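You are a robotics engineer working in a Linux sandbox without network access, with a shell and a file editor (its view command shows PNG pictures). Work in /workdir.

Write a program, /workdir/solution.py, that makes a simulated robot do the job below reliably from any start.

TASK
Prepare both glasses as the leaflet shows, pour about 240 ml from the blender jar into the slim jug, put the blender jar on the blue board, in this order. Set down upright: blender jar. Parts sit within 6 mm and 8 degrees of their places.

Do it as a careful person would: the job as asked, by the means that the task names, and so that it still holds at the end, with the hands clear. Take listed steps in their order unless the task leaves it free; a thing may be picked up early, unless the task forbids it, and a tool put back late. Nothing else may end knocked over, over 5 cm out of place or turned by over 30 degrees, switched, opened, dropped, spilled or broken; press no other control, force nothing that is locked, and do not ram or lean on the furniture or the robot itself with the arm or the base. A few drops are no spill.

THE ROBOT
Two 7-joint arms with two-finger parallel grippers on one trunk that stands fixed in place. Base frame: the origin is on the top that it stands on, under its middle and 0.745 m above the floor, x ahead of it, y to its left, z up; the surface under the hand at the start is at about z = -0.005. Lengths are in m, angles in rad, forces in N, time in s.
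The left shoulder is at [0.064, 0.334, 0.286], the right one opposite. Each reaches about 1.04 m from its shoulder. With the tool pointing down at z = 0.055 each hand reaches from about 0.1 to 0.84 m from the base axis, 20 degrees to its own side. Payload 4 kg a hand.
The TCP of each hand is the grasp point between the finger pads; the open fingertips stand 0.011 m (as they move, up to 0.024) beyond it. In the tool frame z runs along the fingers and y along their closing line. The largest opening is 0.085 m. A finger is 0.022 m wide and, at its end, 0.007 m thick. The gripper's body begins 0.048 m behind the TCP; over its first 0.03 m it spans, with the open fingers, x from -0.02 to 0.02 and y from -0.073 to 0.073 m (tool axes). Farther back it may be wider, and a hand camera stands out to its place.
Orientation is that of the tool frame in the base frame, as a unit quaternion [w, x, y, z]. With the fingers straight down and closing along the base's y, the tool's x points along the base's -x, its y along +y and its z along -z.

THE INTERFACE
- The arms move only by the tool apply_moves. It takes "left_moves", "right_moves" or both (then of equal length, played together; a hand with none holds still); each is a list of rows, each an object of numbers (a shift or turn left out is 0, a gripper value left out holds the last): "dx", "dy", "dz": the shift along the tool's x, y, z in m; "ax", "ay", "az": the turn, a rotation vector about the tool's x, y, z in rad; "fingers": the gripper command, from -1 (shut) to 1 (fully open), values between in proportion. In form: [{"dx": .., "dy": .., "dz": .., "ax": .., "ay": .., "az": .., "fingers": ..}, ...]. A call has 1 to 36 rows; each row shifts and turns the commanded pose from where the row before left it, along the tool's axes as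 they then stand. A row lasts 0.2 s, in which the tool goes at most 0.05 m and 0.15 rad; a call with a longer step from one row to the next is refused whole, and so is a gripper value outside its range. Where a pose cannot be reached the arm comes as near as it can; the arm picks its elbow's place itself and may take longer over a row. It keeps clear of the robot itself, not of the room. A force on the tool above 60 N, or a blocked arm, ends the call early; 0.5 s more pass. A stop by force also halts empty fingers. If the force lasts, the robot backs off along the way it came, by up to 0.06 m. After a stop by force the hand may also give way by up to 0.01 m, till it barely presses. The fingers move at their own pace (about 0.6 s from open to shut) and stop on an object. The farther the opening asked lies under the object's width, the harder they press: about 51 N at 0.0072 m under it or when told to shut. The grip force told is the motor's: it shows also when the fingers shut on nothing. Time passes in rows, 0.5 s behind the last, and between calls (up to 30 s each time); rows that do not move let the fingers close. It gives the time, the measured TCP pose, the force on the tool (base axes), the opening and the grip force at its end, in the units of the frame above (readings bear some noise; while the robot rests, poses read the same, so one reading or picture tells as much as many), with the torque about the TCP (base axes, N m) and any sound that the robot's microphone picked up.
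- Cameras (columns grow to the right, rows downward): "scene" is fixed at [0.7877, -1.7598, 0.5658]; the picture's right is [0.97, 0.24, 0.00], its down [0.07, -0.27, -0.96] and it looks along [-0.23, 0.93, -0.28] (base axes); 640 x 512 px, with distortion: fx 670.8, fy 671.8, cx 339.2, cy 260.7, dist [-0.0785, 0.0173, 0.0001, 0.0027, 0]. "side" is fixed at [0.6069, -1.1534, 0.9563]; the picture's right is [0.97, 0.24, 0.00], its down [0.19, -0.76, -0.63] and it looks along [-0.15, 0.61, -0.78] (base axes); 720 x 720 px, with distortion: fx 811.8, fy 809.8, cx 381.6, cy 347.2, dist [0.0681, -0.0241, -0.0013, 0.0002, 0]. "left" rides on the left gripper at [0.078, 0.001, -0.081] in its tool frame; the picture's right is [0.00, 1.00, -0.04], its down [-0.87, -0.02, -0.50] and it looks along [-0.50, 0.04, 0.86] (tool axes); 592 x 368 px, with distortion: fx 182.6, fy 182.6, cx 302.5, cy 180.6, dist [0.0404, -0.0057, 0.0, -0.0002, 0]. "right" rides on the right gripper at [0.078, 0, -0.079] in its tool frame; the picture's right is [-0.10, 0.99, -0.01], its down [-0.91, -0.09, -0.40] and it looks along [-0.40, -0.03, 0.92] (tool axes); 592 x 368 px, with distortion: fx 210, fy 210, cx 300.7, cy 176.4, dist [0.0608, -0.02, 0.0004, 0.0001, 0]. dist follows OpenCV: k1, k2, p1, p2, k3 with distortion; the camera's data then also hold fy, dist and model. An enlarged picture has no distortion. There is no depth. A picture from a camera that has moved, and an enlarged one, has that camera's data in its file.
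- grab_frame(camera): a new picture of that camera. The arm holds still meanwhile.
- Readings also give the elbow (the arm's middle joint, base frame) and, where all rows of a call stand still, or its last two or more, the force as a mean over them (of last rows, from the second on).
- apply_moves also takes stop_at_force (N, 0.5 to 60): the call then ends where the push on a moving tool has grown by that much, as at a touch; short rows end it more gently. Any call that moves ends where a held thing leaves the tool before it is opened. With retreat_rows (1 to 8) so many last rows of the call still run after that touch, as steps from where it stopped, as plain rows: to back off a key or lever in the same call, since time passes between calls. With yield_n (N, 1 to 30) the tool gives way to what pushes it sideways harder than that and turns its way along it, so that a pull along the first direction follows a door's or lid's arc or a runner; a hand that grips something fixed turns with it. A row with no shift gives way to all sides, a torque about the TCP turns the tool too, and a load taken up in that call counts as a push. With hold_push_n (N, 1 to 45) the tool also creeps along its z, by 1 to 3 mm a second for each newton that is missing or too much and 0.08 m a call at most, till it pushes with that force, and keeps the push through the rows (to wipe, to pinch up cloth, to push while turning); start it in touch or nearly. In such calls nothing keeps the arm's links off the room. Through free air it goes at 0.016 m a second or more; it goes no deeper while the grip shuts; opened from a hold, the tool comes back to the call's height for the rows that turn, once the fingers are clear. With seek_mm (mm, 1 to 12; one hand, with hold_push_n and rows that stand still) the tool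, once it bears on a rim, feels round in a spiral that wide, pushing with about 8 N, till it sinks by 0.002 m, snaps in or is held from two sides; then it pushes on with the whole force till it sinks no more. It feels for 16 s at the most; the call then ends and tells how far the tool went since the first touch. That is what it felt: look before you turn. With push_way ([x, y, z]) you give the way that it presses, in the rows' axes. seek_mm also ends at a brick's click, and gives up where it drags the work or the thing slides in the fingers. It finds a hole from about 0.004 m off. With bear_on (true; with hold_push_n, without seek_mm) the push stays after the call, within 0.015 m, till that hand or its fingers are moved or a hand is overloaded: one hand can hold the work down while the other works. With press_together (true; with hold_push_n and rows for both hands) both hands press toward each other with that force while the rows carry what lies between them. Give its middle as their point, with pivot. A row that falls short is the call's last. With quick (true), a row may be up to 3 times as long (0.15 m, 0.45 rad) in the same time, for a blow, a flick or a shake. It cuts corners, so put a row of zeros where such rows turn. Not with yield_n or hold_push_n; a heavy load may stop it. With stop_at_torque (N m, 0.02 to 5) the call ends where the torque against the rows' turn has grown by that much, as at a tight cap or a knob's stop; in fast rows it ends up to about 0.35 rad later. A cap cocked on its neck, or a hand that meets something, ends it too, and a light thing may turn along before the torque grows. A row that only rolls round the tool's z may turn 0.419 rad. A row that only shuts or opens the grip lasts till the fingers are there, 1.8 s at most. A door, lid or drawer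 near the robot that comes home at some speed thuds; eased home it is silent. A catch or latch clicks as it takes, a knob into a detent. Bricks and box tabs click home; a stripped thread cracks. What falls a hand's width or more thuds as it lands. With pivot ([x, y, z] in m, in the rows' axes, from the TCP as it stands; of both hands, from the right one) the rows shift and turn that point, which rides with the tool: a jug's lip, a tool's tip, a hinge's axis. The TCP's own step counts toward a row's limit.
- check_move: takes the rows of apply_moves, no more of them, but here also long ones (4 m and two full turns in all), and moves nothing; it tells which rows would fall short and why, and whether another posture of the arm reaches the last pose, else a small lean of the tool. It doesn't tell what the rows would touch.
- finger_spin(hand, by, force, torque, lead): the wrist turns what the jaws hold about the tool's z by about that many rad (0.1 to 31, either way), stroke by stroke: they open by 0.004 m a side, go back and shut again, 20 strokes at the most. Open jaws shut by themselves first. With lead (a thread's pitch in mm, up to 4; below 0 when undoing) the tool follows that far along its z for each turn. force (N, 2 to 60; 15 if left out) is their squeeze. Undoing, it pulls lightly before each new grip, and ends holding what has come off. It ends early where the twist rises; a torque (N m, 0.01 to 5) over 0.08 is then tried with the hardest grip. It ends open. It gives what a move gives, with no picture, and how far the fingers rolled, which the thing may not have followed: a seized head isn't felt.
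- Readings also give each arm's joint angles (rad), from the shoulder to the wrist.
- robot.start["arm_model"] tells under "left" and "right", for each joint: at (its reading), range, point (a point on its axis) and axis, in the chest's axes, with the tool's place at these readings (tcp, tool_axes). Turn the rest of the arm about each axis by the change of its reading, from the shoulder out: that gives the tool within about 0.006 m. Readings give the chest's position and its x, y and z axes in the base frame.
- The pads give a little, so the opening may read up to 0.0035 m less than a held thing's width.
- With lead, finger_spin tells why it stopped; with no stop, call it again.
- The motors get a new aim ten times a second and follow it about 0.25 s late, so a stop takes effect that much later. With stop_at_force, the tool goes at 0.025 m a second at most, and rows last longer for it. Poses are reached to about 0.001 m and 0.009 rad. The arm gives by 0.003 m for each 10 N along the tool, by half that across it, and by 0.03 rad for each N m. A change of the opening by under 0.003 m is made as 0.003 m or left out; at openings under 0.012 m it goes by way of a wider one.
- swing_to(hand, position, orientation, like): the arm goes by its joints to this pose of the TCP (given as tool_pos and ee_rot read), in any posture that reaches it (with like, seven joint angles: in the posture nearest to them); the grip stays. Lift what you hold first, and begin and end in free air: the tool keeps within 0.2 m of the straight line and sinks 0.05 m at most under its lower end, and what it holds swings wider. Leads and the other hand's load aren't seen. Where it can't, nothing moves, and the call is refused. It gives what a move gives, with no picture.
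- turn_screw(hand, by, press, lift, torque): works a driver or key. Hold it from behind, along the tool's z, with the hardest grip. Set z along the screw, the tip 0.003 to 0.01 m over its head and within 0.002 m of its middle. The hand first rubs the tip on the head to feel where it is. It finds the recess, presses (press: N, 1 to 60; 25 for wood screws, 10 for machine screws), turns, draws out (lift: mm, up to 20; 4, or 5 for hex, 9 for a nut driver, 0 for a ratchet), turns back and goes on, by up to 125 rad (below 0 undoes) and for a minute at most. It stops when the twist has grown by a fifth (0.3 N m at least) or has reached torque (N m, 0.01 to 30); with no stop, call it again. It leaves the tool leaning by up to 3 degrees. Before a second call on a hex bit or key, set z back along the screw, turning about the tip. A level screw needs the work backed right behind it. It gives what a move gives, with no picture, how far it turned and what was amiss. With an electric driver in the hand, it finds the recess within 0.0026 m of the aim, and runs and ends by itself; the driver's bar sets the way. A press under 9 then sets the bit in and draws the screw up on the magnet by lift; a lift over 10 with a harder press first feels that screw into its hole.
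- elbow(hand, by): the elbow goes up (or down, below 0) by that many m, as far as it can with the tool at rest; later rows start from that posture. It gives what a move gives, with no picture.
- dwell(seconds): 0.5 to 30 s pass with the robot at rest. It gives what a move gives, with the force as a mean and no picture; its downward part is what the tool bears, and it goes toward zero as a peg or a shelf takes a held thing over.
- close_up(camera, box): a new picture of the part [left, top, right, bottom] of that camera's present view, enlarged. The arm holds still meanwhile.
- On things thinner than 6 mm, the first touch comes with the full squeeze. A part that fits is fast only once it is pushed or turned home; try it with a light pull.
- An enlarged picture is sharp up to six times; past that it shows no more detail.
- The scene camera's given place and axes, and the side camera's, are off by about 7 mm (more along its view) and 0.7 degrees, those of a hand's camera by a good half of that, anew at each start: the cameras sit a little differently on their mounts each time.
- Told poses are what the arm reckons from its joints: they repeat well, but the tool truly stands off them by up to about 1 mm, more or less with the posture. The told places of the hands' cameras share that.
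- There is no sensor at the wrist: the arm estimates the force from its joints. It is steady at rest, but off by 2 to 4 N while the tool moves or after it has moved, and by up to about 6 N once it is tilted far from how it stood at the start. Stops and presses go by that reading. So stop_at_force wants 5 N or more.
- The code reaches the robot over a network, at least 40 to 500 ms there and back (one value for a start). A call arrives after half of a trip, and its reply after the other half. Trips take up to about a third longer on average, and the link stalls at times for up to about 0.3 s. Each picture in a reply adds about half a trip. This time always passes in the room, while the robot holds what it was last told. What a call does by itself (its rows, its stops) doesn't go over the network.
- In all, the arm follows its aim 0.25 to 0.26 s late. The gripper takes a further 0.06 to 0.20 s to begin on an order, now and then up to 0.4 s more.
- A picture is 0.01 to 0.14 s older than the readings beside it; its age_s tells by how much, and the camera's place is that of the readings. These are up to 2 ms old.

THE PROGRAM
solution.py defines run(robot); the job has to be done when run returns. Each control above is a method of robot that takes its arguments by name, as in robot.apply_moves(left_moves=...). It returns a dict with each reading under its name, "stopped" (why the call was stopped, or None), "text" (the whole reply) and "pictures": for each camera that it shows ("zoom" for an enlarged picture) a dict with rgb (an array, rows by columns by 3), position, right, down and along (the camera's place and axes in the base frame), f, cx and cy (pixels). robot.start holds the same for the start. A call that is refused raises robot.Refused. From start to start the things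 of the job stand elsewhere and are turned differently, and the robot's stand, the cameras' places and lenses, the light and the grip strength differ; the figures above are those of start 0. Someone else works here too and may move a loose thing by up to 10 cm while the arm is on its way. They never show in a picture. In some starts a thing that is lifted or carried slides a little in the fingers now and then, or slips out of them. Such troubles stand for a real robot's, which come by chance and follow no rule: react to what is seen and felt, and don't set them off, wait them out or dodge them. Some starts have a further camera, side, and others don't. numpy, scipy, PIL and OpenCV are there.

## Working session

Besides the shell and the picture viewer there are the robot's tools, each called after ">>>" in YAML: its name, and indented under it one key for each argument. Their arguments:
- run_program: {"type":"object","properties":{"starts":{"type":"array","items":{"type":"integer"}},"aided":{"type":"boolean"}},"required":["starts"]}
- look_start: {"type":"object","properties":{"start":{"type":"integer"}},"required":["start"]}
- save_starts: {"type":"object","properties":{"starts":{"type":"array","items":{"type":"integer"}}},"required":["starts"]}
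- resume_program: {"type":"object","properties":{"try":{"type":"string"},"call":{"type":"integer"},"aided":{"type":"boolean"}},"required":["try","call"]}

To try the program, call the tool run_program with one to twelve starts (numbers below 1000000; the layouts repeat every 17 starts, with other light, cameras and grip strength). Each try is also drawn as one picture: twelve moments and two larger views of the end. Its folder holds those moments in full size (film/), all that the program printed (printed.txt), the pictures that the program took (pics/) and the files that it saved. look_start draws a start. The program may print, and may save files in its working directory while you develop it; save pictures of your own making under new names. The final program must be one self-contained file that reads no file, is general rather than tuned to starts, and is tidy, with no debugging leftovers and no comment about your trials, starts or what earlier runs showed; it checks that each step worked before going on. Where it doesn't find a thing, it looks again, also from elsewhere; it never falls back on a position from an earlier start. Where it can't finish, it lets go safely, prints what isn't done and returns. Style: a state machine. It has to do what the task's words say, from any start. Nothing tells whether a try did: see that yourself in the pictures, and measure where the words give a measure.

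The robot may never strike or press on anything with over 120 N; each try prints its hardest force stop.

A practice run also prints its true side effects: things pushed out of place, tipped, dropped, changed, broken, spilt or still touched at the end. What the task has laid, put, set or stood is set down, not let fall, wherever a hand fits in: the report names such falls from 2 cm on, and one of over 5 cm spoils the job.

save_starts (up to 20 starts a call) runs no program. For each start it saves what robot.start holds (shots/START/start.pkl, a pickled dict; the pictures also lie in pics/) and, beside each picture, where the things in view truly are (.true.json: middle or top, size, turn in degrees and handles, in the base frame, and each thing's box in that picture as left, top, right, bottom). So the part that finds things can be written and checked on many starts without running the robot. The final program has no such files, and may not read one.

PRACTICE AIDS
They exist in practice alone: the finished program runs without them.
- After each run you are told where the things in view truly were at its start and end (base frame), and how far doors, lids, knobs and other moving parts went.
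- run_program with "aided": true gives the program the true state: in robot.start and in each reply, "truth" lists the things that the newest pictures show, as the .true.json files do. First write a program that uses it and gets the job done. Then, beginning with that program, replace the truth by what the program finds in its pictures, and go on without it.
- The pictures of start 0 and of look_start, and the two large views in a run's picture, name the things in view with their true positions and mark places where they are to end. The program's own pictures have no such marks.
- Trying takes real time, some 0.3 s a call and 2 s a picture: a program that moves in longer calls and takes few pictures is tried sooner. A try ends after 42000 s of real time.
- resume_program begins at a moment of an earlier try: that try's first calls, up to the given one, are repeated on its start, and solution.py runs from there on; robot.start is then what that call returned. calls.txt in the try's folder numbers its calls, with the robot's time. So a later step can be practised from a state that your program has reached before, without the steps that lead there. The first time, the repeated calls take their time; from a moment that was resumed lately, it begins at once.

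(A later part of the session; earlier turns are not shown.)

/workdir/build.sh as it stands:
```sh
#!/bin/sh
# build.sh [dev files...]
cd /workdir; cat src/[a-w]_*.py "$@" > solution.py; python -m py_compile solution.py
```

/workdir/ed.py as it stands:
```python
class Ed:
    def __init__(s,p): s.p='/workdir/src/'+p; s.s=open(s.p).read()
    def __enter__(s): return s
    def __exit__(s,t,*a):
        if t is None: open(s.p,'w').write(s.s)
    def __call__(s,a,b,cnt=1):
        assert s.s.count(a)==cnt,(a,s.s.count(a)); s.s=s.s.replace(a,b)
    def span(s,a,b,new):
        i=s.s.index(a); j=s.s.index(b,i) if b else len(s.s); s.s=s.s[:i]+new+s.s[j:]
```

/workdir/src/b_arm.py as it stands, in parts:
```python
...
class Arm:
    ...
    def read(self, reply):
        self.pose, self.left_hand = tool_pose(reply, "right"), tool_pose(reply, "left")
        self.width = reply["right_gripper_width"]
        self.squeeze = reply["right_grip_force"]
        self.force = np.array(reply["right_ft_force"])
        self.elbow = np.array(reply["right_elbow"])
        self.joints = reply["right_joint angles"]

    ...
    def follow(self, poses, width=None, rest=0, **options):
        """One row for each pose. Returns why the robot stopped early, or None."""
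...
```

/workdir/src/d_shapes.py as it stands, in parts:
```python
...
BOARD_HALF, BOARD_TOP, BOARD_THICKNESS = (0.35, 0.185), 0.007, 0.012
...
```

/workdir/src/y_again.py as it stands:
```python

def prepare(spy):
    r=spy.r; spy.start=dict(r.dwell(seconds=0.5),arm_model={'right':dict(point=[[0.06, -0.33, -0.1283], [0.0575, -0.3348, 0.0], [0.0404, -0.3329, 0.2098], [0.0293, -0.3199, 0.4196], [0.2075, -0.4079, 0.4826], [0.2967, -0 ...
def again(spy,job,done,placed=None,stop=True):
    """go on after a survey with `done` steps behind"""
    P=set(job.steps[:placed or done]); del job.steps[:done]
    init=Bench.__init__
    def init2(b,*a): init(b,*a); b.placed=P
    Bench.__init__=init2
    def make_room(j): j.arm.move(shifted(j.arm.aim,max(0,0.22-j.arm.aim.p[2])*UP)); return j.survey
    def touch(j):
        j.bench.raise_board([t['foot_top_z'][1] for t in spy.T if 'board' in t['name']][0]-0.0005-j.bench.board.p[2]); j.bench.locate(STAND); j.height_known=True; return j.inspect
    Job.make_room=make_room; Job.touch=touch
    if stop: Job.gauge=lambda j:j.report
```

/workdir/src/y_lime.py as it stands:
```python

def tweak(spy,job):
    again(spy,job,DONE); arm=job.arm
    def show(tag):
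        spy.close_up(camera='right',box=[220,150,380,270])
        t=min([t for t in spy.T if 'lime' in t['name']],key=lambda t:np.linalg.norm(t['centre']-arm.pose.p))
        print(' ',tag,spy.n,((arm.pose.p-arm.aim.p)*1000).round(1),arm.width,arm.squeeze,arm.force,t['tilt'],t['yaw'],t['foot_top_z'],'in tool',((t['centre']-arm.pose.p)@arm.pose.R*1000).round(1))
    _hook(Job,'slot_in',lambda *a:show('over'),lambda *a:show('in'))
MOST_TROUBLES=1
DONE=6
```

```bash
cd /workdir && cat src/e_find.py src/f_juice.py src/g_plan.py
```

```text
# ---------------------------------------------------------------- finding them

def surest(matches):
    return max(matches, key=lambda match: match.score)


def blue_board(views):
    """Roughly where the board lies: the oblong that covers the most blue. Its y points away from the first view."""
    frame, step = Pose(np.array([0.4, 0.0, BOARD_TOP]), np.eye(3)), 0.008
    plane = grid(frame, 1.4, step)
    blue = np.zeros(plane.shape[:2], np.float32)
    for view in views:
        rgb, clear = view.sample(plane)
        tint = np.log((rgb[..., 2] + 15) / (rgb[..., 0] + 15))
        blue = np.maximum(blue, clear * np.clip((tint - np.median(tint[clear > 0.5]) - 0.2) / 0.2, 0, 1))
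    fits = []
    for angle in rad(np.arange(0, 180, 2)):
        local = grid(STILL, 0.42, step) @ yawed(angle)
        cover = cv2.filter2D(blue, -1, np.float32((np.abs(local[..., :2]) < BOARD_HALF).all(2)))
        fits.append(Match(Pose(plane.reshape(-1, 3)[cover.argmax()], yawed(angle)), cover.max() * step ** 2))
    board, area = surest(fits)
    if area < np.prod(BOARD_HALF):
        raise Trouble("the blue board is not in sight")
    return board if board.R[:, 1] @ (board.p - views[0].pose.p) > 0 else Pose(board.p, board.R @ yawed(np.pi))


def sweep(score, values):
    """The middle of the peak that the score has over these values, and the peak's height."""
    scores = np.array([score(value) for value in values])
    near = np.abs(np.arange(len(values)) - scores.argmax()) < 4
    return np.average(values, weights=near * np.maximum(scores - 0.8 * scores.max(), 1e-12)), scores.max()


def green_spots(views, frame, count):
    """Where in the frame's xy plane the views agree that there is something lime green."""
    plane = grid(frame, 0.45, 0.002)
    samples = (view.showing(lime_green).sample(plane) for view in views)
    green = cv2.GaussianBlur(sum(rgb[..., 0] * clear for rgb, clear in samples), (0, 0), 5)
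    found = []
    for _ in range(count):
        found.append(Match(Pose(plane.reshape(-1, 3)[green.argmax()], frame.R), green.max()))
        green[apart(plane, found[-1].pose.p) < 0.04] = 0
    return found


def fit(kind, view, guess, reach):
    """The best match for the thing near the guess, however it is turned, in a close picture."""
    views = [view.showing(lime_green) if kind is LIME else view]
    rough = scan(kind.shape, views, guess, reach, 0.001, telling_turns(kind, rad(5)))[0].pose
    if kind in HANDLES:
        rough = scan(HANDLES[kind], views, rough, 0, 0.001, telling_turns(kind, rad(1.25)))[0].pose
    turns = rad(np.arange(-6, 7)) if kind.period else [0.0]
    return surest(scan(kind.shape, views, spun(rough, quarter * np.pi / 2), 0.003, 0.0005, turns)[0]
                  for quarter in range(4 if kind is ICE else 1))


def track(shape, view, guess, reach):
    """The best match for the shape near the guess, turned but a little."""
    rough = scan(shape, [view], guess, reach, 0.001, rad(np.arange(-14, 15, 2)))[0].pose
    return scan(shape, [view], rough, 0.003, 0.0005, rad(np.arange(-6, 6.1, 0.5)))[0]


def lying_plane(views, guess):
    """The place, height and slope of a fallen lime wheel near the guess; it may lean on something."""
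    for count, rise, slope, reach, step in ((5, 0.003, 0.3, 0.03, 0.0015), (1, 0.002, 0.15, 0.003, 0.001),
                                            (1, 0.001, 0.06, 0.002, 0.0005)):
        planes = [Pose(guess.p + k * rise * UP, turn([x, y, 0]) @ guess.R)
                  for k in range(-count, count + 1) for x, y in product((-slope, 0, slope), repeat=2)]
        guess = surest(scan(fixed({0.003: RIND}), views, plane, reach, step)[0] for plane in planes).pose
    return guess


class Eye:
    """The camera on the right hand."""

    def __init__(self, robot, arm):
        self.robot, self.arm = robot, arm
        self.lens = View(robot.start["pictures"]["right"])
        self.place = chain(inverse(arm.pose), self.lens.told)
        self.mount = STILL

    def stance(self, point, swivel, tilt):
        """The tool pose that has the camera at this point."""
        R = yawed(self.arm.home_heading(point) + rad(swivel)) @ FINGERS_DOWN @ pitched(rad(tilt))
        return Pose(point - R @ self.place.p, R)

    def picture(self, points=None, mask_fingers=True):
        """A new picture: all that the camera sees, or enlarged round these points."""
        if points is None:
            picture = self.robot.grab_frame(camera="right")["pictures"]["right"]
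        else:
            self.lens.pose = chain(self.arm.pose, self.place)
            pixels, size = self.lens.project(points), np.array(self.lens.rgb.shape[1::-1])
            first = np.clip(pixels.min(0), 0, size - 40)
            box = [int(v) for v in (*first, *np.clip(pixels.max(0), first + 40, size))]
            picture = self.robot.close_up(camera="right", box=box)["pictures"]["zoom"]
        balls = hand_balls(self.arm.width) + (0, 0, 0, 0.004)
        return View(picture, self.mount, placed_at(inverse(self.place), balls[(balls[:, 2] > -0.085) & mask_fingers]))

    def picture_of(self, kind, pose, margin=0.02):
        points = placed_at(pose, skin(kind))[:, :3]
        return self.picture(np.vstack([points + margin * way for way in toward(rad(np.arange(0, 360, 45)))]))


# ---------------------------------------------------------------- the juice

WANTED_ML, CLOSE_ENOUGH_ML = 240, 20
Bore = namedtuple("Bore", "floor top radius flare")
BORES = {JAR: Bore(0.022, JAR_HEIGHT, 0.0416, 0.083), JUG: Bore(0.004, 0.112, 0.029, 0.0)}
# side: the jar's bearing from the jug; skew: how far its handle is turned from there. While it is still upright,
# these two are greater by orbit and twist, and it keeps `back` from the jug's middle and `rise` higher up.
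Pour = namedtuple("Pour", "jug side skew orbit twist back rise", defaults=(0.0, 0.0, 0.075, 0.0))


def bore_radius(bore, z):
    return bore.radius - bore.flare * (bore.top - z)


def millilitres(bore, level, tilt=0.0):
    """What the vessel holds when the juice stands at this level on the wall toward which it is tilted."""
    z = np.linspace(bore.floor, bore.top, 400)
    radius = bore_radius(bore, z)
    chord = np.clip(((level - z) / max(np.tan(tilt), 1e-3) - bore_radius(bore, level)) / radius, -1, 1)
    return 1e6 * (bore.top - bore.floor) * np.mean(radius ** 2 * (np.arccos(-chord) + chord * np.sqrt(1 - chord ** 2)))


def brim_tilt(ml):
    """The tilt at which this much juice just reaches the jar's lip."""
    tilts = rad(np.arange(88, 0, -1))
    return np.interp(ml, [millilitres(BORES[JAR], JAR_HEIGHT, tilt) for tilt in tilts], tilts)


def juice_level(bore, sights):
    """The height at which the juice's edge fits all (view, vessel's pose) pairs, and how well it fits."""
    def score(z):
        edge = fixed({0.0: [bore_radius(bore, z) * np.exp(1j * np.linspace(-1, 1, 25))]})
        planes = [(view, Pose(pose.p + z * UP, yawed(bearing(pose.p - view.pose.p)))) for view, pose in sights]
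        return np.mean([scan(edge, [view], plane, 0, 0.0006)[0].score for view, plane in planes])

    return sweep(score, np.arange(bore.floor, bore.top - 0.008, 0.0008))


def jar_in_hand(view, guess, level):
    """Where the held jar is, which may have sagged from the upright guess.

    Its rim, the juice's level edge and the handle's corner tell. The search is over the rim's x, y, z and the sag.
    """
    mouth, bore = shifted(guess, JAR_HEIGHT * UP), BORES[JAR]
    eye, ring = (view.pose.p - mouth.p) @ mouth.R, ROUND[::2]
    corner = 0.072 + 0.006 * np.exp(1j * np.linspace(-0.7, 0.7, 5))
    tries = np.array([[-0.002, 0.0, -0.008, rad(6)]])
    for step, spans, counts in ((0.0008, (0.01, 0.003, 0.012, rad(10)), (31, 10, 25, 11)),
                                (0.0006, (0.0008, 0.0003, 0.0008, rad(1.5)), (5, 3, 5, 5)),
                                (0.0005, (0.0004, 0.0002, 0.0004, rad(0.7)), (5, 3, 5, 5))):
        offsets = spans * np.array(list(product(*(np.linspace(-1, 1, count) for count in counts))))
        tries = (tries[:, None] + offsets).reshape(-1, 4)
        x, y, z, sag = tries.T[:, :, None]
        shore = level - bore_radius(bore, level) * np.tan(sag) * ring.real
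        field, scores = edges([view], mouth, 0.09, step), 0
        sharp = (cv2.GaussianBlur(field, (0, 0), 0.8) - cv2.GaussianBlur(field, (0, 0), 2.0)) @ [1, 1j]
        for weight, spot, height in ((0.5, 0.0446 * ring, 0.0), (0.15, corner, -0.01),
                                     (0.35, bore_radius(bore, shore) * ring, shore - JAR_HEIGHT)):
            tipped = x + 1j * z + (spot.real + 1j * height) * np.exp(1j * sag)
            seen = (tipped.real + 1j * (spot.imag + y) - complex(*eye[:2])) * eye[2] / (eye[2] - tipped.imag)
            cell = (seen + complex(*eye[:2])) / step + len(field) // 2 * (1 + 1j)
            found, along = map_coordinates(sharp, [cell.imag, cell.real], order=1), np.gradient(cell, axis=1)
            scores = scores - weight * np.mean((found * np.conj(along) / along).real, 1)
        tries = tries[np.argsort(-scores)[:60]]
    best = tries.mean(0)
    R = guess.R @ pitched(-best[3])
    return Match(Pose(mouth.p + mouth.R @ best[:3] - JAR_HEIGHT * R[:, 2], R), scores.max())


def jug_shows(view, jug, jar):
    """Whether the jug's mouth shows at its place, as far as that is in the picture and not behind the held jar."""
    eye, mouth = view.pose.p, jar.p + JAR_HEIGHT * jar.R[:, 2]
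    rim = jug.p + JUG_HEIGHT * UP + JUG_RADIUS * toward(np.angle(ROUND))
    free = apart(eye + (rim - eye) * (mouth - eye)[2] / (rim - eye)[:, 2:], mouth) > JAR_RADIUS + 0.002
    share = np.mean(view.sample(rim[None])[1] * free)
    return scan(fixed(JUG_MOUTH), [view], jug, 0.004, 0.001)[0].score > 0.45 * (share - 0.1)


def pouring(pour, tilt):
    """The jar's pose at this tilt: its lip comes over the jug's middle, with its wall just clear of the jug's rim."""
    early, high = np.interp(tilt, rad([0, 16]), [1, 0]), np.interp(tilt, rad([8, 26]), [1, 0])
    back = np.interp(tilt, rad([0, 16, 20, 28, 45, 70]), [pour.back, 0.017, 0.01, 0.0, 0.003, 0.006])
    side, wall = pour.side + early * pour.orbit, tilt + BORES[JAR].flare
    above = max(0.012 if tilt > rad(20) else 0.062, (JUG_RADIUS - 0.003 + 0.007 / np.cos(wall) - back) / np.tan(wall))
    R = yawed(side) @ pitched(-tilt)
    lip = pour.jug.p + (JUG_HEIGHT + above + high * pour.rise) * UP + back * toward(side)
    return Pose(lip - R @ (-JAR_RADIUS, 0, JAR_HEIGHT), R @ yawed(pour.skew + early * pour.twist))


def pour_tilts(have_ml, pour_ml):
    """One tilt for each row. A thin stream clings to the jar and a thick one is wider than the jug,
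    so the stream starts briskly, keeps an even flow and is cut off briskly."""
    first, last = brim_tilt(have_ml), brim_tilt(have_ml - pour_ml) + rad(5.5)
    steady = [brim_tilt(ml) + rad(8.5) for ml in np.arange(have_ml, have_ml - pour_ml, -11)]
    return np.r_[first + rad([-6, 1.5]), [tilt for tilt in steady if tilt < last], last - rad([0, 0, 8, 16, 20])]


# ---------------------------------------------------------------- grips and ways

def pinch(spot, width, lean, roll=0, swivel=0):
    """The tool's pose on a thing with the fingertips at this spot; the angles are in degrees."""
    R = yawed(rad(swivel)) @ pitched(rad(lean)) @ yawed(rad(roll)) @ FINGERS_DOWN
    return backed(Pose(np.array(spot, float), R), fingertip(width))


# On the jar's handle, with the fingertips' corners against the jar's wall, which keeps it from sagging.
POURING_HOLD = pinch((0.0485, 0, 0.0715), 0.013, 30)
TURNING_HOLDS = [backed(pinch((0.071, 0, 0.099), 0.013, lean, roll), -0.02)
                 for roll, leans in ((0, range(0, 61, 10)), (180, range(-30, 31, 10))) for lean in leans]
# On a glass, with the camera looking down into it.
ROCKING_HOLD = pinch((0, 0, 0.051), 0.072, 20)
# With one finger under the end of a fallen lime wheel that juts over the board's edge, and once that is pinched.
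OVERHANG = 0.012
SCOOPING_HOLD, SCOOPED_HOLD = pinch((0, 0.0053, 0.001), 0.025, 50, 90, 90), pinch((0, 0, 0.013), 0.006, 0)
ICE_RELEASE = Pose(np.array([0.003, -0.0005, 0.035]), pitched(rad(4)))

# The openings to come with, to ask for, to expect and to leave with; lead: the length of the straight way in and out.
Grip = namedtuple("Grip", "open ask width release lead holds")
GRIPS = {
    SAUCER: Grip(0.014, 0.0, 0.004, 0.013, 0.035, [pinch((0.0412, 0, 0.0075), 0.004, 37, roll) for roll in (-90, 90)]),
    GLASS: Grip(WIDEST, 0.064, 0.072, WIDEST, 0.04, [pinch((0, 0, 0.045), 0.072, lean) for lean in (-15, 0, 15)]),
    ICE: Grip(0.044, 0.026, 0.033, 0.038, 0.06, [pinch((-0.0015, 0, -0.005), 0.033, -4, roll) for roll in (0, 180)]),
    LIME: Grip(0.025, 0.003, 0.006, 0.02, 0.042,
               [backed(pinch((0, 0, 0), 0.006, lean), 0.0085) for lean in range(-30, 31, 5)]),
    # Only along its cut does a lime wheel bear a squeeze on its edges.
    FALLEN: Grip(0.054, 0.039, 0.044, 0.05, 0.042,
                 [pinch((-0.0075 * np.sign(lean), 0, 0.011 * np.sin(rad(abs(lean))) - 0.0025), 0.044, lean, roll)
                  for lean in (-20, 0, 20) for roll in (0, 180)]),
    JAR: Grip(0.028, 0.0, 0.013, 0.026, 0.04, TURNING_HOLDS)}
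Plan = namedtuple("Plan", "strain choice")


def shortlist(plans, count):
    return sorted(plans, key=lambda plan: plan.strain)[:count]


def easiest(plans):
    return shortlist(plans, 1)[0]


class Space:
    """Rates poses and ways by how near they come to things and to the joints' ends. A strain of 1 is too near."""

    def __init__(self, arm, board, things):
        self.arm, self.board = arm, board
        self.posts = np.vstack([np.zeros((0, 5))] + [placed_at(pose, kind.posts) for kind, pose in things])

    def crowding(self, balls, spare=None):
        """The strain from the posts, except those round the point `spare`, and from the leaflet behind the board."""
        posts = self.posts if spare is None else self.posts[apart(self.posts[:, :3], spare) > self.posts[:, 3]]
        out = np.stack([apart(balls[:, None, :3], posts[:, :3]) - posts[:, 3], balls[:, None, 2] - posts[:, 2]])
        _, y, z, radius = placed_at(inverse(self.board), balls).T
        leaflet = np.maximum(BOARD_HALF[1] + 0.005 + 0.4 * z - y, z - 0.27)
        gaps = np.column_stack([np.linalg.norm(np.maximum(out, 0), axis=0) + np.minimum(out.max(0), 0), leaflet])
        return np.exp(-(gaps - radius[:, None]).min(0) / 0.006).sum()

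    def strain(self, poses, balls, spare=None):
        reach = np.exp(-self.arm.ease(poses) / 0.15)
        return reach + self.crowding(np.vstack([placed_at(pose, balls) for pose in poses]), spare)

    def grasp(self, kind, pose, hold):
        grip, tool = GRIPS[kind], chain(pose, hold)
        return self.strain([tool, backed(tool, grip.lead), shifted(tool, 0.03 * UP)], hand_balls(grip.open), pose.p)

    def route(self, kind, hold, start, goal, lifted=True):
        """The tool poses that carry the thing level and low from above start to above goal, or else slide it there."""
        grip = GRIPS[kind]
        balls = np.vstack([hand_balls(grip.width), placed_at(inverse(hold), skin(kind))])
        line, spin = goal.p - start.p, bearing((goal.R @ start.R.T)[:, 0])
        arcs = product(np.arange(0, 0.13, 0.025), (0.2, 1.0), (0.0, -0.1, 0.1)) if lifted else [(0.0, 0.0, 0.0)]
        plans = []
        for angle, (rise, slope, bow) in product((spin, spin - np.copysign(2 * np.pi, spin)), arcs):
            t = np.linspace(0, 1, int(max(abs(angle) / 0.25, (np.linalg.norm(line) + 2 * abs(bow)) / 0.025, 10)) + 2)
            points = start.p + np.outer(t, line) + np.outer(np.sin(np.pi * t), bow * toward(bearing(line) + np.pi / 2))
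            points[:, 2] = np.minimum(start.p[2] + slope * t, goal.p[2] + slope * (1 - t))
            points[:, 2] = np.minimum(points[:, 2], max(start.p[2], goal.p[2]) + rise) + lifted * grip.lead
            poses = [chain(Pose(point, yawed(part * angle) @ start.R), hold) for part, point in zip(t, points)]
            plans.append(Plan(self.strain(poses, balls) + rise + 1.5 * abs(bow) + 0.02 * abs(angle), poses))
        return easiest(plans)

    def transfer(self, kind, source, goal):
        """The hold, and the look-alike poses of source and goal, that make the part easiest to move."""
        plans = []
        for hold in GRIPS[kind].holds:
            ends = [shortlist((Plan(self.grasp(kind, spun(end, angle), hold), spun(end, angle))
                               for angle in look_alike_turns(kind)), 2) for end in (source, goal)]
            lean = 1 + hold.R[2, 2]
            plans += [Plan(a.strain + b.strain + lean, (hold, a.choice, b.choice)) for a, b in product(*ends)]
        return easiest(Plan(strain + self.route(kind, *move).strain, move) for strain, move in shortlist(plans, 6))

    def holding_jar(self, jars, spare=None):
        """The strain of holding the jar in these poses."""
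        return (self.crowding(np.vstack([placed_at(jar, skin(JAR)) for jar in jars]), spare)
                + self.strain([chain(jar, POURING_HOLD) for jar in jars], hand_balls(GRIPS[JAR].width)))

    def pour(self, jug):
        """The easiest way to pour into the jug."""
        def best(pours, tilts):
            return min(pours, key=lambda pour: (
                self.holding_jar([pouring(pour, tilt) for tilt in rad(tilts)], jug.p) + 3 * (pour.rise - pour.back)
                + 0.2 * abs(pour.skew) + 0.15 * (abs(pour.orbit) + abs(pour.twist))))

        flowing, coming = (20, 30, 45, 60, 78), (0, 4, 8, 12, 16, 20)
        rough = best((Pour(jug, *rad(angles)) for angles in product(range(0, 360, 8), (-30, 0, 30))), flowing)
        fine = best((Pour(jug, rough.side + rad(side), rough.skew + rad(skew))
                     for side, skew in product(range(-6, 7, 2), range(-10, 11, 5))), flowing)
        ways = product(rad([-20, -10, 0, 10, 20]), rad(np.arange(-60, 61, 15)), (0.075, 0.045), (0.0, 0.025, 0.05))
        return best((Pour(jug, fine.side, fine.skew, *way) for way in ways if abs(fine.skew + way[1]) < 1.5), coming)

    def free_places(self, near):
        """Poses, turned every way, on the nearest free spots well inside the board."""
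        spots = [spot for spot in grid(self.board, BOARD_HALF[0], 0.025).reshape(-1, 3)
                 if inside(self.board, spot, 0.06) and min(apart(self.posts[:, :3], spot) - self.posts[:, 3]) > 0.055]
        if not spots:
            raise Trouble("there is no free place on the board")
        return [Pose(spot, yawed(angle)) for spot in sorted(spots, key=lambda spot: apart(spot, near))[:25]
                for angle in rad(np.arange(0, 360, 20))]

    def edge_places(self):
        """Poses in which the closed end of a fallen lime wheel juts over the board's front edge."""
        return [chain(self.board, Pose(np.array([x, 0.022 - OVERHANG - BOARD_HALF[1], FALLEN.rest]), yawed(np.pi)))
                for x in np.arange(-0.3, 0.31, 0.02)]

    def best_place(self, kind, start, hold, places, next_hold=None, lifted=True):
        """The place where this hold can best leave the thing and the next can take it."""
        def strain(pose):
            leaving = self.grasp(kind, pose, hold) + self.crowding(placed_at(pose, skin(kind)))
            return leaving + apart(pose.p, start.p) + (2 * self.grasp(kind, pose, next_hold) if next_hold else 0)

        return easiest(Plan(plan.strain + self.route(kind, hold, start, plan.choice, lifted).strain, plan.choice)
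                       for plan in shortlist((Plan(strain(pose), pose) for pose in places), 12))

    def turning(self, kind, start, places, next_hold, lifted):
        """A hold, and a place to bring the thing to with it, so that the next hold can be reached."""
        holds = shortlist((Plan(self.grasp(kind, start, hold), hold) for hold in GRIPS[kind].holds), 3)
        ends = [self.best_place(kind, start, hold, places, next_hold, lifted) for _, hold in holds]
        return easiest(Plan(a.strain + b.strain, (a.choice, b.choice)) for a, b in zip(holds, ends)).choice


def inside(board, point, margin):
    return np.all(np.abs((point - board.p) @ board.R)[:2] < np.array(BOARD_HALF) - margin)
```

```bash
cd /workdir && cat src/h_bench.py
```

```text
# ---------------------------------------------------------------- the bench

# The camera's places over the board (x, y, height), each with the hand's swivel and tilt in degrees.
VIEWPOINTS = [((0.0, 0.0, 0.4), -17, 17), ((-0.17, 0.0, 0.34), -110, 25), ((0.12, -0.1, 0.32), -105, 0),
              ((0.03, -0.14, 0.33), -60, 42), ((0.2, 0.02, 0.33), -30, 40), ((0.12, 0.04, 0.34), 65, 15),
              ((-0.1, -0.08, 0.32), 90, 45), ((-0.03, -0.03, 0.31), 25, -5)]
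CRUISE, LOOK_HEIGHT = 0.19, 0.29


class Bench:
    """Keeps track of where the things are, and looks for them."""

    def __init__(self, arm, eye, board):
        self.arm, self.eye, self.board = arm, eye, board
        self.stand = None
        self.loose = {}
        self.placed = set()
        self.surveys = 0

    def things(self):
        loose = [(kind, pose) for kind, poses in self.loose.items() for pose in poses[:self.missing(kind)]]
        return loose + [(kind, self.place_of(kind, side)) for kind, side in self.placed]

    def place_of(self, kind, side):
        return chain(self.stand, on_stand(kind, side))

    def missing(self, kind):
        return kind.count - sum((kind, side) in self.placed for side in (0, 1))

    def space(self):
        return Space(self.arm, self.board, self.things())

    def cruising(self, pose):
        return shifted(pose, max(self.board.p[2] + CRUISE - pose.p[2], 0) * UP)

    def go(self, pose, width=None):
        """Bring the hand to this pose, over the tops of the things."""
        arm, start, goal = self.arm, self.cruising(self.arm.aim), self.cruising(pose)
        middle = self.eye.stance(self.board.p + (LOOK_HEIGHT + 0.01) * UP, 0, 0)
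        straight = arm.ease(arm.way(start, goal)) > min(arm.ease([start, goal]), 0.1) - 0.15
        arm.move(start, *([] if straight else [middle]), goal, pose, width=width, rest=3)
        arm.settle()

    def look_from(self, point, target):
        """Bring the camera to the point, so that it has the target in sight and clear of the fingers."""
        space, plans = self.space(), []
        for swivel, tilt in product(range(-90, 91, 30), range(4, 45, 8)):
            pose = self.eye.stance(point, swivel, tilt)
            right, down, _ = unit(target - point) @ chain(pose, self.eye.place).R
            askance = 0.1 * right ** 2 + 0.6 * (down + 0.06) ** 2
            plans.append(Plan(space.strain([pose], hand_balls(WIDEST)) + 0.0005 * abs(swivel) + askance, pose))
        self.go(easiest(plans).choice, WIDEST)
        self.arm.raise_elbow()

    def picture_from_above(self, kind, guess, aside):
        self.look_from(at_height(guess.p + aside, self.board.p[2] + LOOK_HEIGHT), guess.p)
        return self.eye.picture_of(kind, guess, 0.03 if kind is FALLEN else 0.022)

    def look_at(self, kind, guess, aside=0.0):
        """A close picture from above the guess, and the thing's pose in it (None if it isn't there)."""
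        if kind is FALLEN:
            views = [self.picture_from_above(kind, guess, 0.07 * way) for way in toward(rad([-90, 0, 90]))]
            guess = lying_plane(views, levelled(guess))
        view = self.picture_from_above(kind, guess, aside)
        pose, score = fit(kind, view, guess, 0.02)
        if kind is STAND and score > kind.sure:
            pose = self.measure_stand(view, pose)
        return view, pose if score > kind.sure else None

    def measure_stand(self, view, guess):
        return self.note_stand(track(STAND_EDGE, view.showing(warmth), guess, 0.025).pose)

    def note_stand(self, pose):
        self.stand = pose if pose.R[:, 0] @ self.board.R[:, 0] > 0 else spun(pose, np.pi)
        self.loose[STAND] = [self.stand]
        return self.stand

    def raise_board(self, by):
        self.board, self.stand = shifted(self.board, by * UP), shifted(self.stand, by * UP)
        self.loose = {kind: [shifted(pose, by * UP) for pose in poses] for kind, poses in self.loose.items()}

    def survey(self):
        """Picture the board from all round, each time from other places, and note the likely places of all things."""
        views, aside = [], 0.025 * min(self.surveys, 1) * toward(2.4 * self.surveys)
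        for place, swivel, tilt in VIEWPOINTS:
            self.go(self.eye.stance(self.board.p + self.board.R @ place + aside, swivel, tilt), WIDEST)
            views.append(self.eye.picture())
        self.surveys += 1
        if self.eye.mount is STILL:
            self.eye.mount = camera_mount(views, self.board)
            for view in views:
                view.pose = chain(view.told, self.eye.mount)
        outline = fixed({0.0: [oblong(*BOARD_HALF)]})
        self.board = scan(outline, views, self.board, 0.1, 0.003, rad(np.arange(-6, 6.1, 0.5)))[0].pose
        cup, self.loose = self.loose.get(CUP, []), {}
        self.note_stand(scan(STAND.shape, views, self.board, 0.4, 0.002, telling_turns(STAND, rad(4)))[0].pose)
        if self.surveys == 1:
            rise, _ = sweep(lambda z: scan(STAND.shape, views, shifted(self.stand, z * UP), 0.008, 0.001)[0].score,
                            np.arange(-0.021, 0.022, 0.003))
            self.raise_board(rise)
        self.loose[FALLEN] = self.likely_places(FALLEN, views, False)[:1] + self.likely_places(FALLEN, views, True)[:3]
        for kind in (JAR, SAUCER, DISH, GLASS, JUG, LIME, ICE):
            places = self.likely_places(kind, views, by_colour=kind is LIME)
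            self.loose[kind] = places[:self.missing(kind) + 2 * (self.surveys > 1)]
        # The cup stands between the two lime wheels, as long as both sit on its rim.
        self.loose[CUP] = [Pose((a.p + b.p) / 2 - LIME.rest * UP, a.R) for a, b in combinations(self.loose[LIME][:2], 2)
                           if self.missing(LIME) == 2 and apart(a.p, b.p) < 0.08] or cup

    def likely_places(self, kind, views, by_colour):
        frame = shifted(self.board, kind.rest * UP)
        if by_colour:
            matches = green_spots(views, frame, 16)
        else:
            matches = scan(kind.shape, views, frame, 0.42, 0.002, telling_turns(kind, rad(15)), 16)
        matches.sort(key=lambda match: -match.score * (1 if inside(self.board, match.pose.p, -0.03) else 0.2))
        taken = [pose.p for other, pose in self.things() if other not in (STAND, DISH)]
        places = [pose for pose, _ in matches if all(apart(pose.p, point) > 0.03 for point in taken)]
        if kind is ICE:
            in_dish = placed_at(self.loose[DISH][0], DISH.posts)
            return [Pose(at_height(point, frame.p[2]), frame.R) for point in in_dish] + places
        return places

    def confirm(self, kind):
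        """The exact pose of a loose thing of this kind at one of its likely places, the nearer first; or None."""
        places, count = self.loose[kind], self.missing(kind)
        places[:count] = sorted(places[:count], key=lambda pose: apart(pose.p, self.arm.shoulder))
        while places:
            _, pose = self.look_at(kind, places[0])
            if pose and apart(pose.p, places[0].p) > 0.012:
                _, pose = self.look_at(kind, pose)
            if pose and all(apart(pose.p, self.place_of(*part).p) > 0.025 for part in self.placed):
                places[0] = pose
                return pose
            del places[0]
        return None

    def locate(self, *kinds):
        """The same for the first of these kinds that is found, with new surveys if none is."""
        for attempt in range(3):
            if attempt:
                self.survey()
            for pose in filter(None, map(self.confirm, kinds)):
                return pose
        raise Trouble(f"no {kinds[0].name} is found")

    def juice(self, kind):
        """How high the juice stands in the jar or jug, from slanting looks into it; None if its edge stays faint."""
        pose, sights = self.locate(kind), []
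        for angle in rad([-40, -170, -75, -140]):
            self.look_from(pose.p + self.board.R @ toward(angle) * 0.075 + 0.31 * UP, pose.p + 0.1 * UP)
            view = self.eye.picture_of(kind, pose, 0.008)
            sights.append((view, fit(kind, view, pose, 0.006).pose))
            if len(sights) > 1:
                level, score = juice_level(BORES[kind], sights)
                if score > 1.3 - 0.15 * len(sights):
                    return level
        return None
```

```bash
cd /workdir && cat src/i_job.py src/j_run.py
```

```text
# ---------------------------------------------------------------- the job

Load = namedtuple("Load", "kind hold source")
MOST_TROUBLES, MOST_POURS = 10, 4
# The misfit that is let pass at the first look at a placed part, at the second and so on.
LEEWAYS = (0.55, 0.62, 0.66, 0.7, 0.74, 0.8, 0.88, np.inf)


def misfit(kind, pose, goal):
    """How much of the allowed 6 mm and 8 degrees the part uses up."""
    askew = abs(wrap(bearing((goal.R.T @ pose.R)[:, 0]), kind.period)) if kind.period else 0.0
    return max(apart(pose.p, goal.p) / 0.006, askew / rad(8))


class Job:
    """The state machine. A state is a method that returns the next state; a Trouble leads to `recover`."""

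    def __init__(self, robot):
        self.robot = robot
        self.arm = Arm(robot)
        self.eye = Eye(robot, self.arm)
        self.bench = self.goal = self.load = self.pour_plan = self.jar_level = None
        # Lime wheels and ice come a second time, as a check: the lightest touch shifts them.
        self.steps = [(kind, side) for kind in (SAUCER, GLASS, ICE, LIME, LIME, ICE) for side in (0, 1)]
        self.tries = Counter()
        self.misplaced = set()
        self.height_known = self.parked = False
        self.first_ml = self.poured_ml = self.jug_ml = 0.0

    def run(self):
        state, remedies = self.make_room, [self.report, self.give_up] + [self.recover] * MOST_TROUBLES
        while state:
            try:
                state = state()
            except Exception as trouble:
                print(f"{state.__name__}: {trouble}")
                state = remedies.pop()

    # ------------------------------------------------------------ states: getting ready

    def make_room(self):
        """Take the left hand out of the right arm's way."""
        self.arm.draw_in_left()
        return self.survey

    def survey(self):
        """Find the board and all that is on it."""
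        views = [View(self.robot.grab_frame(camera="scene")["pictures"]["scene"]), self.eye.picture()]
        self.bench = Bench(self.arm, self.eye, blue_board(views))
        self.arm.swing(self.overhead())
        self.bench.survey()
        return self.touch

    def touch(self):
        """Check the height that the pictures give by feeling for the stand."""
        stand = self.bench.locate(STAND)
        seat = self.bench.place_of(SAUCER, 1).p
        tool = Pose(seat + fingertip(0) * UP, yawed(self.arm.home_heading(seat)) @ FINGERS_DOWN)
        self.bench.go(backed(tool, 0.015), 0.0)
        self.arm.feel(backed(tool, -0.008), 5, 0.0015)
        error = self.arm.pose.p[2] - tool.p[2]
        self.arm.move(backed(tool, 0.02))
        if abs(error) > 0.005 or misfit(STAND, self.bench.locate(STAND), stand) > 1:
            raise Trouble("the stand is not felt where it is seen")
        self.bench.raise_board(0.7 * error)
        self.height_known = True
        return self.inspect

    # ------------------------------------------------------------ states: the glasses

    def inspect(self):
        """Look at the place of the part whose turn it is, and choose what to do about it."""
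        if not self.steps:
            return self.gauge
        bench, step = self.bench, self.steps[0]
        kind, side = step
        if step not in bench.placed:
            self.look_at_seat(kind, side)
            return self.fetch
        for aside in (0.0, 0.03 * bench.place_of(*step).R[:, 0]):
            view = self.look_at_seat(kind, side, aside)
            pose, score = fit(kind, view, self.goal, 0.075 if kind is LIME else 0.018)
            if score > kind.sure:
                break
        else:
            bench.placed.remove(step)
            raise Trouble(f"the {kind.name} has not stayed in its place")
        leeway = LEEWAYS[min(self.tries[step], len(LEEWAYS) - 1)]
        self.tries[step] += 1
        off_bearer, off_stand = misfit(kind, pose, self.goal), misfit(kind, pose, bench.place_of(*step))
        if off_bearer > leeway or off_stand > leeway + 0.1:
            if kind is ICE or kind is LIME and off_bearer < misfit(GLASS, self.goal, bench.place_of(*step)):
                return self.rock
            bench.placed.remove(step)
            return self.take_part(pose)
        self.misplaced = self.misplaced | {step} if max(off_bearer, off_stand) > 1 else self.misplaced - {step}
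        del self.steps[0]
        return self.inspect

    def fetch(self):
        """Find the next part and pick it up."""
        kind, _ = self.steps[0]
        self.bench.locate(*((LIME, FALLEN) if kind is LIME else (kind,)))
        return self.take_part(self.bench.loose[kind].pop(0)) if self.bench.loose[kind] else self.shift_fallen

    def place(self):
        """Carry the part to its place and leave it there."""
        self.carry(self.goal)
        if self.load.kind is LIME:
            self.slot_in(self.goal)
        else:
            self.lower(self.goal)
        self.bench.placed.add(self.steps[0])
        self.release()
        return self.inspect

    def shift_fallen(self):
        """Take a fallen lime wheel by its edges, and lay it so that it juts over the board's edge."""
        lime, space = self.bench.loose[FALLEN].pop(0), self.bench.space()
        # It turns freely about the line of its cut once it is pinched, so its slope across that line is left out.
        lime = Pose(lime.p, lime.R @ pitched(np.arctan2(lime.R[2, 0], lime.R[2, 2])))
        hold, place = space.turning(FALLEN, lime, space.edge_places(), SCOOPING_HOLD, lifted=True)
        self.grasp(FALLEN, hold, lime)
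        self.carry(place)
        self.set_down(place)
        return self.scoop

    def scoop(self):
        """Raise the jutting end on one finger, pinch it, and stand the lime wheel on its cut for the usual grip."""
        arm, lime = self.arm, levelled(self.bench.locate(FALLEN))
        lime, self.bench.loose[FALLEN] = Pose(at_height(lime.p, self.bench.board.p[2] + FALLEN.rest), lime.R), []
        tool, inward = chain(lime, SCOOPING_HOLD), -lime.R[:, 1]
        self.bench.go(shifted(tool, 0.01 * UP - 0.012 * inward), GRIPS[LIME].open)
        if arm.feel(shifted(tool, -0.012 * inward), 8, 0.002) > 0.003:
            raise Trouble("the finger does not get under the fallen lime wheel")
        arm.feel(tool, 5, 0.002)
        arm.move(shifted(arm.aim, 0.007 * UP), shifted(arm.aim, 0.02 * UP + 0.012 * inward), step=0.004)
        stood = Pose(lime.p + 0.02 * inward + 0.0185 * UP, levelled(chain(tool, inverse(SCOOPED_HOLD))).R)
        self.load = Load(LIME, SCOOPED_HOLD, stood)
        arm.jaws(GRIPS[LIME].ask)
        self.check_grip()
        arm.move(shifted(arm.aim, 0.01 * UP), chain(shifted(stood, 0.01 * UP), SCOOPED_HOLD), step=0.005)
        self.set_down(stood)
        return self.fetch

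    def rock(self):
        """Lift the glass a little, tip it in short nudges till the ice has slid to the middle, and centre it anew."""
        bench, arm, (_, side) = self.bench, self.arm, self.steps[0]
        view = self.look_at_seat(ICE, side)
        ice = fit(ICE, view, self.goal, 0.018).pose
        glass, space = shifted(self.goal, -ICE.rest * UP), bench.space()
        glass = easiest(Plan(space.grasp(GLASS, spun(glass, angle), ROCKING_HOLD), spun(glass, angle))
                        for angle in look_alike_turns(GLASS)).choice
        self.grasp(GLASS, ROCKING_HOLD, glass)
        glass, tip, nudge = shifted(glass, 0.008 * UP), rad(2.4), None
        arm.move(chain(glass, ROCKING_HOLD), step=0.003, rest=2)
        middle = Pose(glass.p + ICE.rest * UP, self.goal.R)
        for _ in range(20):
            ice, score = track(ICE.shape, self.eye.picture_of(ICE, middle, 0.018), Pose(middle.p, ice.R), 0.014)
            askew, wanted = bearing((middle.R.T @ ice.R)[:, 0]), middle.p - ice.p
            if score < ICE.sure or misfit(ICE, ice, middle) < 0.4:
                break
            if abs(askew) > rad(3.2):
                back = -np.clip(askew, -0.2, 0.2)
                glass, ice, nudge = spun(glass, back), spun(ice, back), None
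                arm.move(chain(glass, ROCKING_HOLD), swing=0.03, rest=2)
                continue
            if nudge is not None:
                slid = (nudge - wanted) @ unit(nudge)
                tip = min(tip + rad(np.interp(slid, [0.0004, 0.0015, 0.003, 0.006], [0.4, 0.05, 0.0, -0.3])), rad(6))
            nudge, tilt = wanted, turn(np.cross(UP, unit(wanted)) * tip)
            tipped = Pose(middle.p + tilt @ (glass.p - middle.p), tilt @ glass.R)
            arm.move(chain(tipped, ROCKING_HOLD), chain(glass, ROCKING_HOLD), rest=1)
        glass = Pose(bench.place_of(GLASS, side).p, glass.R)
        arm.move(chain(shifted(glass, 0.008 * UP), ROCKING_HOLD), step=0.001)
        self.lower(glass)
        self.release()
        if (LIME, side) in bench.placed:
            self.steps[:1] = (LIME, side), (ICE, side)
        return self.inspect

    # ------------------------------------------------------------ states: the juice

    def gauge(self):
        """Measure what has left the jar and what the jug holds, and see whether the jar stands on the board."""
        bench = self.bench
        self.jar_level = bench.juice(JAR)
        self.parked = inside(bench.board, bench.loose[JAR][0].p, JAR_RADIUS)
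        if self.jar_level is None:
            raise Trouble("the juice in the blender jar is not made out")
        if not self.tries["pour"]:
            self.first_ml = millilitres(BORES[JAR], self.jar_level)
        self.poured_ml = self.first_ml - millilitres(BORES[JAR], self.jar_level)
        if self.poured_ml > CLOSE_ENOUGH_ML:
            level = bench.juice(JUG)
            self.jug_ml = millilitres(BORES[JUG], level) if level else self.poured_ml
            self.poured_ml = max(self.poured_ml, self.jug_ml)
        return self.take_jar if self.more_to_pour() or not self.parked else self.withdraw

    def take_jar(self):
        """Take the jar by its handle. If the hold for pouring can't be reached, turn the jar first."""
        bench = self.bench
        jug, jar = bench.locate(JUG), bench.locate(JAR)
        bench.loose[JAR], self.parked = [], False
        space = bench.space()
        if space.grasp(JAR, jar, POURING_HOLD) < 0.3 * (1 + self.tries[JAR]):
            self.pour_plan = space.pour(jug)
            self.grasp(JAR, POURING_HOLD, jar)
            return self.lift_jar
        hold, self.goal = space.turning(JAR, jar, space.free_places(jar.p), POURING_HOLD, lifted=False)
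        self.grasp(JAR, hold, jar)
        return self.turn_jar

    def turn_jar(self):
        """Slide the full jar round on the board; a plain pinch would not keep it level in the air."""
        _, hold, jar = self.load
        self.tries[JAR] += 1
        self.arm.move(*self.bench.space().route(JAR, hold, jar, self.goal, lifted=False).choice, step=0.008, swing=0.09)
        self.bench.loose[JAR] = [self.goal]
        self.release()
        return self.take_jar

    def lift_jar(self):
        """Lift the jar a little, and see that the fingers hold it well."""
        self.arm.move(shifted(self.arm.aim, GRIPS[JAR].lead * UP), step=0.008, rest=3)
        self.check_jar()
        return self.aim_jar if self.more_to_pour() else self.park

    def aim_jar(self):
        """Carry the jar to the jug, and see how it now sits in the fingers and whether the jug is still there."""
        self.carry(shifted(pouring(self.pour_plan, 0.0), -GRIPS[JAR].lead * UP))
        view = self.check_jar()
        if not jug_shows(view, self.pour_plan.jug, self.held()):
            raise Trouble("the slim jug is not where it was")
        return self.pour

    def pour(self):
        """Tilt the jar over the jug as far as the lacking juice asks, and right it again."""
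        def tools(tilts):
            return [chain(pouring(self.pour_plan, tilt), self.load.hold) for tilt in tilts]

        tilts = pour_tilts(millilitres(BORES[JAR], self.jar_level), WANTED_ML - self.poured_ml)
        self.arm.move(*tools([*np.arange(0, tilts[0] - rad(1), rad(2)), tilts[0]]), step=0.01, swing=0.07)
        self.tries["pour"] += 1
        self.arm.follow(tools(tilts[1:]), rest=4)
        self.arm.move(*tools(np.arange(0, np.arccos(self.held().R[2, 2]), rad(4))[::-1]), step=0.025)
        return self.park

    def park(self):
        """Stand the jar on the board."""
        space, jar = self.bench.space(), self.held()
        place = space.best_place(JAR, jar, self.load.hold, space.free_places(jar.p)).choice
        self.carry(place)
        self.set_down(place)
        return self.gauge

    # ------------------------------------------------------------ states: ending

    def recover(self):
        """Put back what is held, and go on from a fresh look."""
        if self.load:
            if self.holding() and abs(self.held().p[2] - self.load.source.p[2]) > 0.003:
                self.carry(self.load.source)
                self.lower(self.load.source, leeway=0.05)
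            self.release()
        if self.bench:
            with suppress(Trouble):
                self.arm.move(Pose(at_height(self.arm.aim.p, self.overhead().p[2]), self.arm.aim.R))
            self.arm.swing(self.overhead())
        if not self.height_known:
            return self.survey
        self.bench.survey()
        return self.inspect

    def give_up(self):
        """Lower what is still held till it is borne, and let go of it."""
        if self.load:
            self.arm.feel(shifted(self.arm.aim, (self.bench.board.p[2] - self.held().p[2]) * UP), 8)
            self.release()
        return self.withdraw

    def withdraw(self):
        """Take the hand clear of the things."""
        if self.bench:
            self.bench.go(self.overhead(), WIDEST)
        return self.report

    def report(self):
        """Tell what is not done."""
        parts = dict.fromkeys([*self.misplaced, *self.steps])
        undone = [f"the {('left', 'right')[side]} {kind.name} is not in its place" for kind, side in parts]
        if abs(self.jug_ml - WANTED_ML) > CLOSE_ENOUGH_ML:
            undone.append(f"the jug is seen to hold {self.jug_ml:.0f} ml instead of {WANTED_ML}")
        if self.poured_ml - self.jug_ml > CLOSE_ENOUGH_ML:
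            undone.append("more juice has left the jar than has reached the jug")
        if not self.parked:
            undone.append("the blender jar is not seen to stand on the board")
        print("Not done: " + "; ".join(undone) if undone else f"Done; the jug holds about {self.jug_ml:.0f} ml.")

    # ------------------------------------------------------------ handling

    def overhead(self):
        place, swivel, tilt = VIEWPOINTS[0]
        return self.eye.stance(self.bench.board.p + place, swivel, tilt)

    def more_to_pour(self):
        return min(WANTED_ML, self.first_ml) - self.poured_ml > CLOSE_ENOUGH_ML and self.tries["pour"] < MOST_POURS

    def look_at_seat(self, kind, side, aside=0.0):
        """Look at what bears this part and take the part's goal from it. Returns the picture."""
        bench, bearer = self.bench, {SAUCER: STAND, GLASS: SAUCER}.get(kind, GLASS)
        view, pose = bench.look_at(bearer, bench.stand if bearer is STAND else bench.place_of(bearer, side), aside)
        if pose is None:
            if bearer is not STAND:
                self.steps.insert(0, (bearer, side))
            raise Trouble(f"the {bearer.name} is not where it was")
        self.goal = bench.place_of(kind, side)
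        if bearer is not STAND:
            # The stand is measured from the same place, so that the errors of the camera's place cancel.
            bench.measure_stand(self.eye.picture_of(STAND, bench.stand), bench.stand)
            self.goal = shifted(bench.place_of(kind, side), pose.p - bench.place_of(bearer, side).p)
        return view

    def take_part(self, source):
        kind, _ = self.steps[0]
        goal = chain(self.goal, ICE_RELEASE) if kind is ICE else self.goal
        hold, source, self.goal = self.bench.space().transfer(kind, source, goal).choice
        self.grasp(kind, hold, source)
        return self.place

    def held(self):
        """The pose of the load."""
        return chain(self.arm.aim, inverse(self.load.hold))

    def holding(self):
        grip = GRIPS[self.load.kind]
        return abs(self.arm.width - grip.width) < (grip.width - grip.ask) / 2 + 0.0005

    def check_grip(self):
        if not self.holding():
            raise Trouble(f"the {self.load.kind.name} has slipped out")

    def check_jar(self):
        """Measure how the jar sits in the fingers; a long slide needs a surer match. Returns the picture."""
        view = self.eye.picture(mask_fingers=False)
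        guess = levelled(chain(self.arm.pose, inverse(self.load.hold)))
        jar, score = jar_in_hand(view, guess, self.jar_level)
        slid = np.linalg.norm(jar.p - guess.p + JAR_HEIGHT * (jar.R[:, 2] - UP))
        if score < 0.15 + 7 * slid or slid > 0.014:
            raise Trouble("the blender jar does not sit in the fingers as it should")
        self.load = self.load._replace(hold=chain(inverse(jar), self.arm.pose))
        return view

    def grasp(self, kind, hold, pose):
        """Go to the thing, make sure that it has not been moved meanwhile, and close the fingers on it."""
        arm, grip, tool = self.arm, GRIPS[kind], chain(pose, hold)
        ready = backed(tool, grip.lead + 0.01)
        self.bench.go(ready, grip.open)
        seen, score = fit(kind, self.eye.picture_of(kind, pose), pose, 0.004)
        if score < kind.sure or misfit(kind, seen, pose) > 1:
            _, seen = self.bench.look_at(kind, pose)
            if seen is None or misfit(kind, seen, pose) > 0.6:
                raise Trouble(f"the {kind.name} is not where it was")
            self.bench.go(ready, grip.open)
        short = arm.feel(tool, 8)
        if short > 0.0005:
            arm.move(backed(arm.aim, 0.002))
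        self.load = Load(kind, hold, pose)
        if short < 0.005:
            arm.jaws(grip.ask)
        if not self.holding():
            self.release()
            raise Trouble(f"the {kind.name} is not in the fingers")

    def carry(self, goal):
        """Bring the load, level, to just above the goal."""
        kind, hold, source = self.load
        start, step, swing = levelled(self.held()), 0.03, 0.14
        if kind is JAR:
            lifted = np.clip(start.p[2] - source.p[2], 0, GRIPS[JAR].lead)
            start, step, swing = shifted(start, -lifted * UP), 0.01, 0.07
        route = self.bench.space().route(kind, hold, start, goal).choice
        self.arm.move(route[0], step=0.008, swing=swing)
        self.arm.move(*route[1:], chain(shifted(goal, GRIPS[kind].lead * UP), hold), step=step, swing=swing, rest=1)
        self.check_grip()

    def lower(self, goal, leeway=0.028):
        """Lower the load till it is borne; the jar so firmly that it stands flat."""
        force = 16 if self.load.kind is JAR else 6
        if self.arm.feel(shifted(chain(goal, self.load.hold), -0.003 * UP), force, 0.002) > leeway:
            raise Trouble(f"something is in the way of the {self.load.kind.name}")

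    def set_down(self, place):
        self.lower(place)
        self.bench.loose[self.load.kind].insert(0, place)
        self.release()

    def slot_in(self, goal):
        """Feel along the lime wheel for its cut, and push that down over the rim."""
        for aside in 0.0018 * np.array([0, 1, -1, 2, -2, 3, -3, 4, -4]):
            tool = chain(shifted(goal, aside * goal.R[:, 0] - 0.001 * UP), self.load.hold)
            self.arm.move(Pose(at_height(tool.p, self.arm.aim.p[2]), tool.R))
            if self.arm.feel(tool, 5, 0.0015) < 0.016:
                return
            self.arm.move(shifted(self.arm.aim, 0.006 * UP))
        raise Trouble("the lime wheel does not go over the rim")

    def release(self):
        """Open the fingers and draw them out; from the ice narrowed again, to pass the glass's rim."""
        kind, self.load = self.load.kind, None
        grip = GRIPS[kind]
        self.arm.jaws(grip.release)
        if kind is ICE and self.steps[0] in self.bench.placed:
            self.arm.jaws(grip.ask)
        self.arm.move(backed(self.arm.aim, grip.lead + 0.01), step=0.012)


def run(robot):
    Job(robot).run()
```

```bash
cd /workdir && cat > /tmp/e.py <<'EOF'
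from ed import Ed
with Ed('b_arm.py') as e:
    e('''        self.squeeze = reply["right_grip_force"]
        self.force = np.array(reply["right_ft_force"])
''','')
    e('''        self.follow([self.aim], width)
        return self.width
''','''        self.follow([self.aim], width)
''')
with Ed('x_spy.py') as e:
    e("j.arm.squeeze,'F',j.arm.force","spy.last['right_grip_force'],'F',np.array(spy.last['right_ft_force'])")
EOF
PYTHONPATH=. python /tmp/e.py; grep -n "squeeze\|\.force" src/[a-w]_*.py src/y_lime.py src/y_again.py; ./build.sh; awk 'length>120' solution.py | head; python - <<'EOF'
import re,ast
s=open('solution.py').read()
print(re.findall(r'\n{4,}',s), [ (m.start()) for m in re.finditer(r'[^\n]\n{1,2}# -{20}',s)])
t=ast.parse(s)
names={}
for n in ast.walk(t):
    if isinstance(n,(ast.FunctionDef,ast.ClassDef)): names[n.name]=0
    if isinstance(n,ast.Name) and isinstance(n.ctx,ast.Store): names[n.id]=0
    if isinstance(n,ast.Attribute) and isinstance(n.ctx,ast.Store): names[n.attr]=0
    if isinstance(n,ast.alias): names[n.asname or n.name]=0
for n in ast.walk(t):
    if isinstance(n,ast.Name) and isinstance(n.ctx,ast.Load) and n.id in names: names[n.id]+=1
    if isinstance(n,ast.Attribute) and isinstance(n.ctx,ast.Load) and n.attr in names: names[n.attr]+=1
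print([k for k,v in names.items() if not v])
EOF
wc solution.py
```

```text
src/g_plan.py:30:    # Only along its cut does a lime wheel bear a squeeze on its edges.
src/y_lime.py:7:        print(' ',tag,spy.n,((arm.pose.p-arm.aim.p)*1000).round(1),arm.width,arm.squeeze,arm.force,t['tilt'],t['yaw'],t['foot_top_z'],'in tool',((t['centre']-arm.pose.p)@arm.pose.R*1000).round(1))
['\n\n\n\n'] []
['__init__', '_', 'BOARD_THICKNESS']
 1471  8884 73756 solution.py
```

```bash
cd /workdir && cat > /tmp/e.py <<'EOF'
from ed import Ed
with Ed('d_shapes.py') as e:
    e('BOARD_HALF, BOARD_TOP, BOARD_THICKNESS = (0.35, 0.185), 0.007, 0.012','BOARD_HALF, BOARD_TOP = (0.35, 0.185), 0.007')
EOF
PYTHONPATH=. python /tmp/e.py; python - <<'EOF'
p='/workdir/src/b_arm.py'; s=open(p).read().rstrip('\n')+'\n'; open(p,'w').write(s)
EOF
./build.sh; python - <<'EOF'
import re
s=open('/workdir/solution.py').read()
print([s[m.start()-40:m.end()+90] for m in re.finditer(r'\n{4,}',s)])
EOF
cp solution.py tmp/final_048.py; md5sum solution.py
```

```text
[]
ed5acdd23c58de971bc0570c876fd790  solution.py
```

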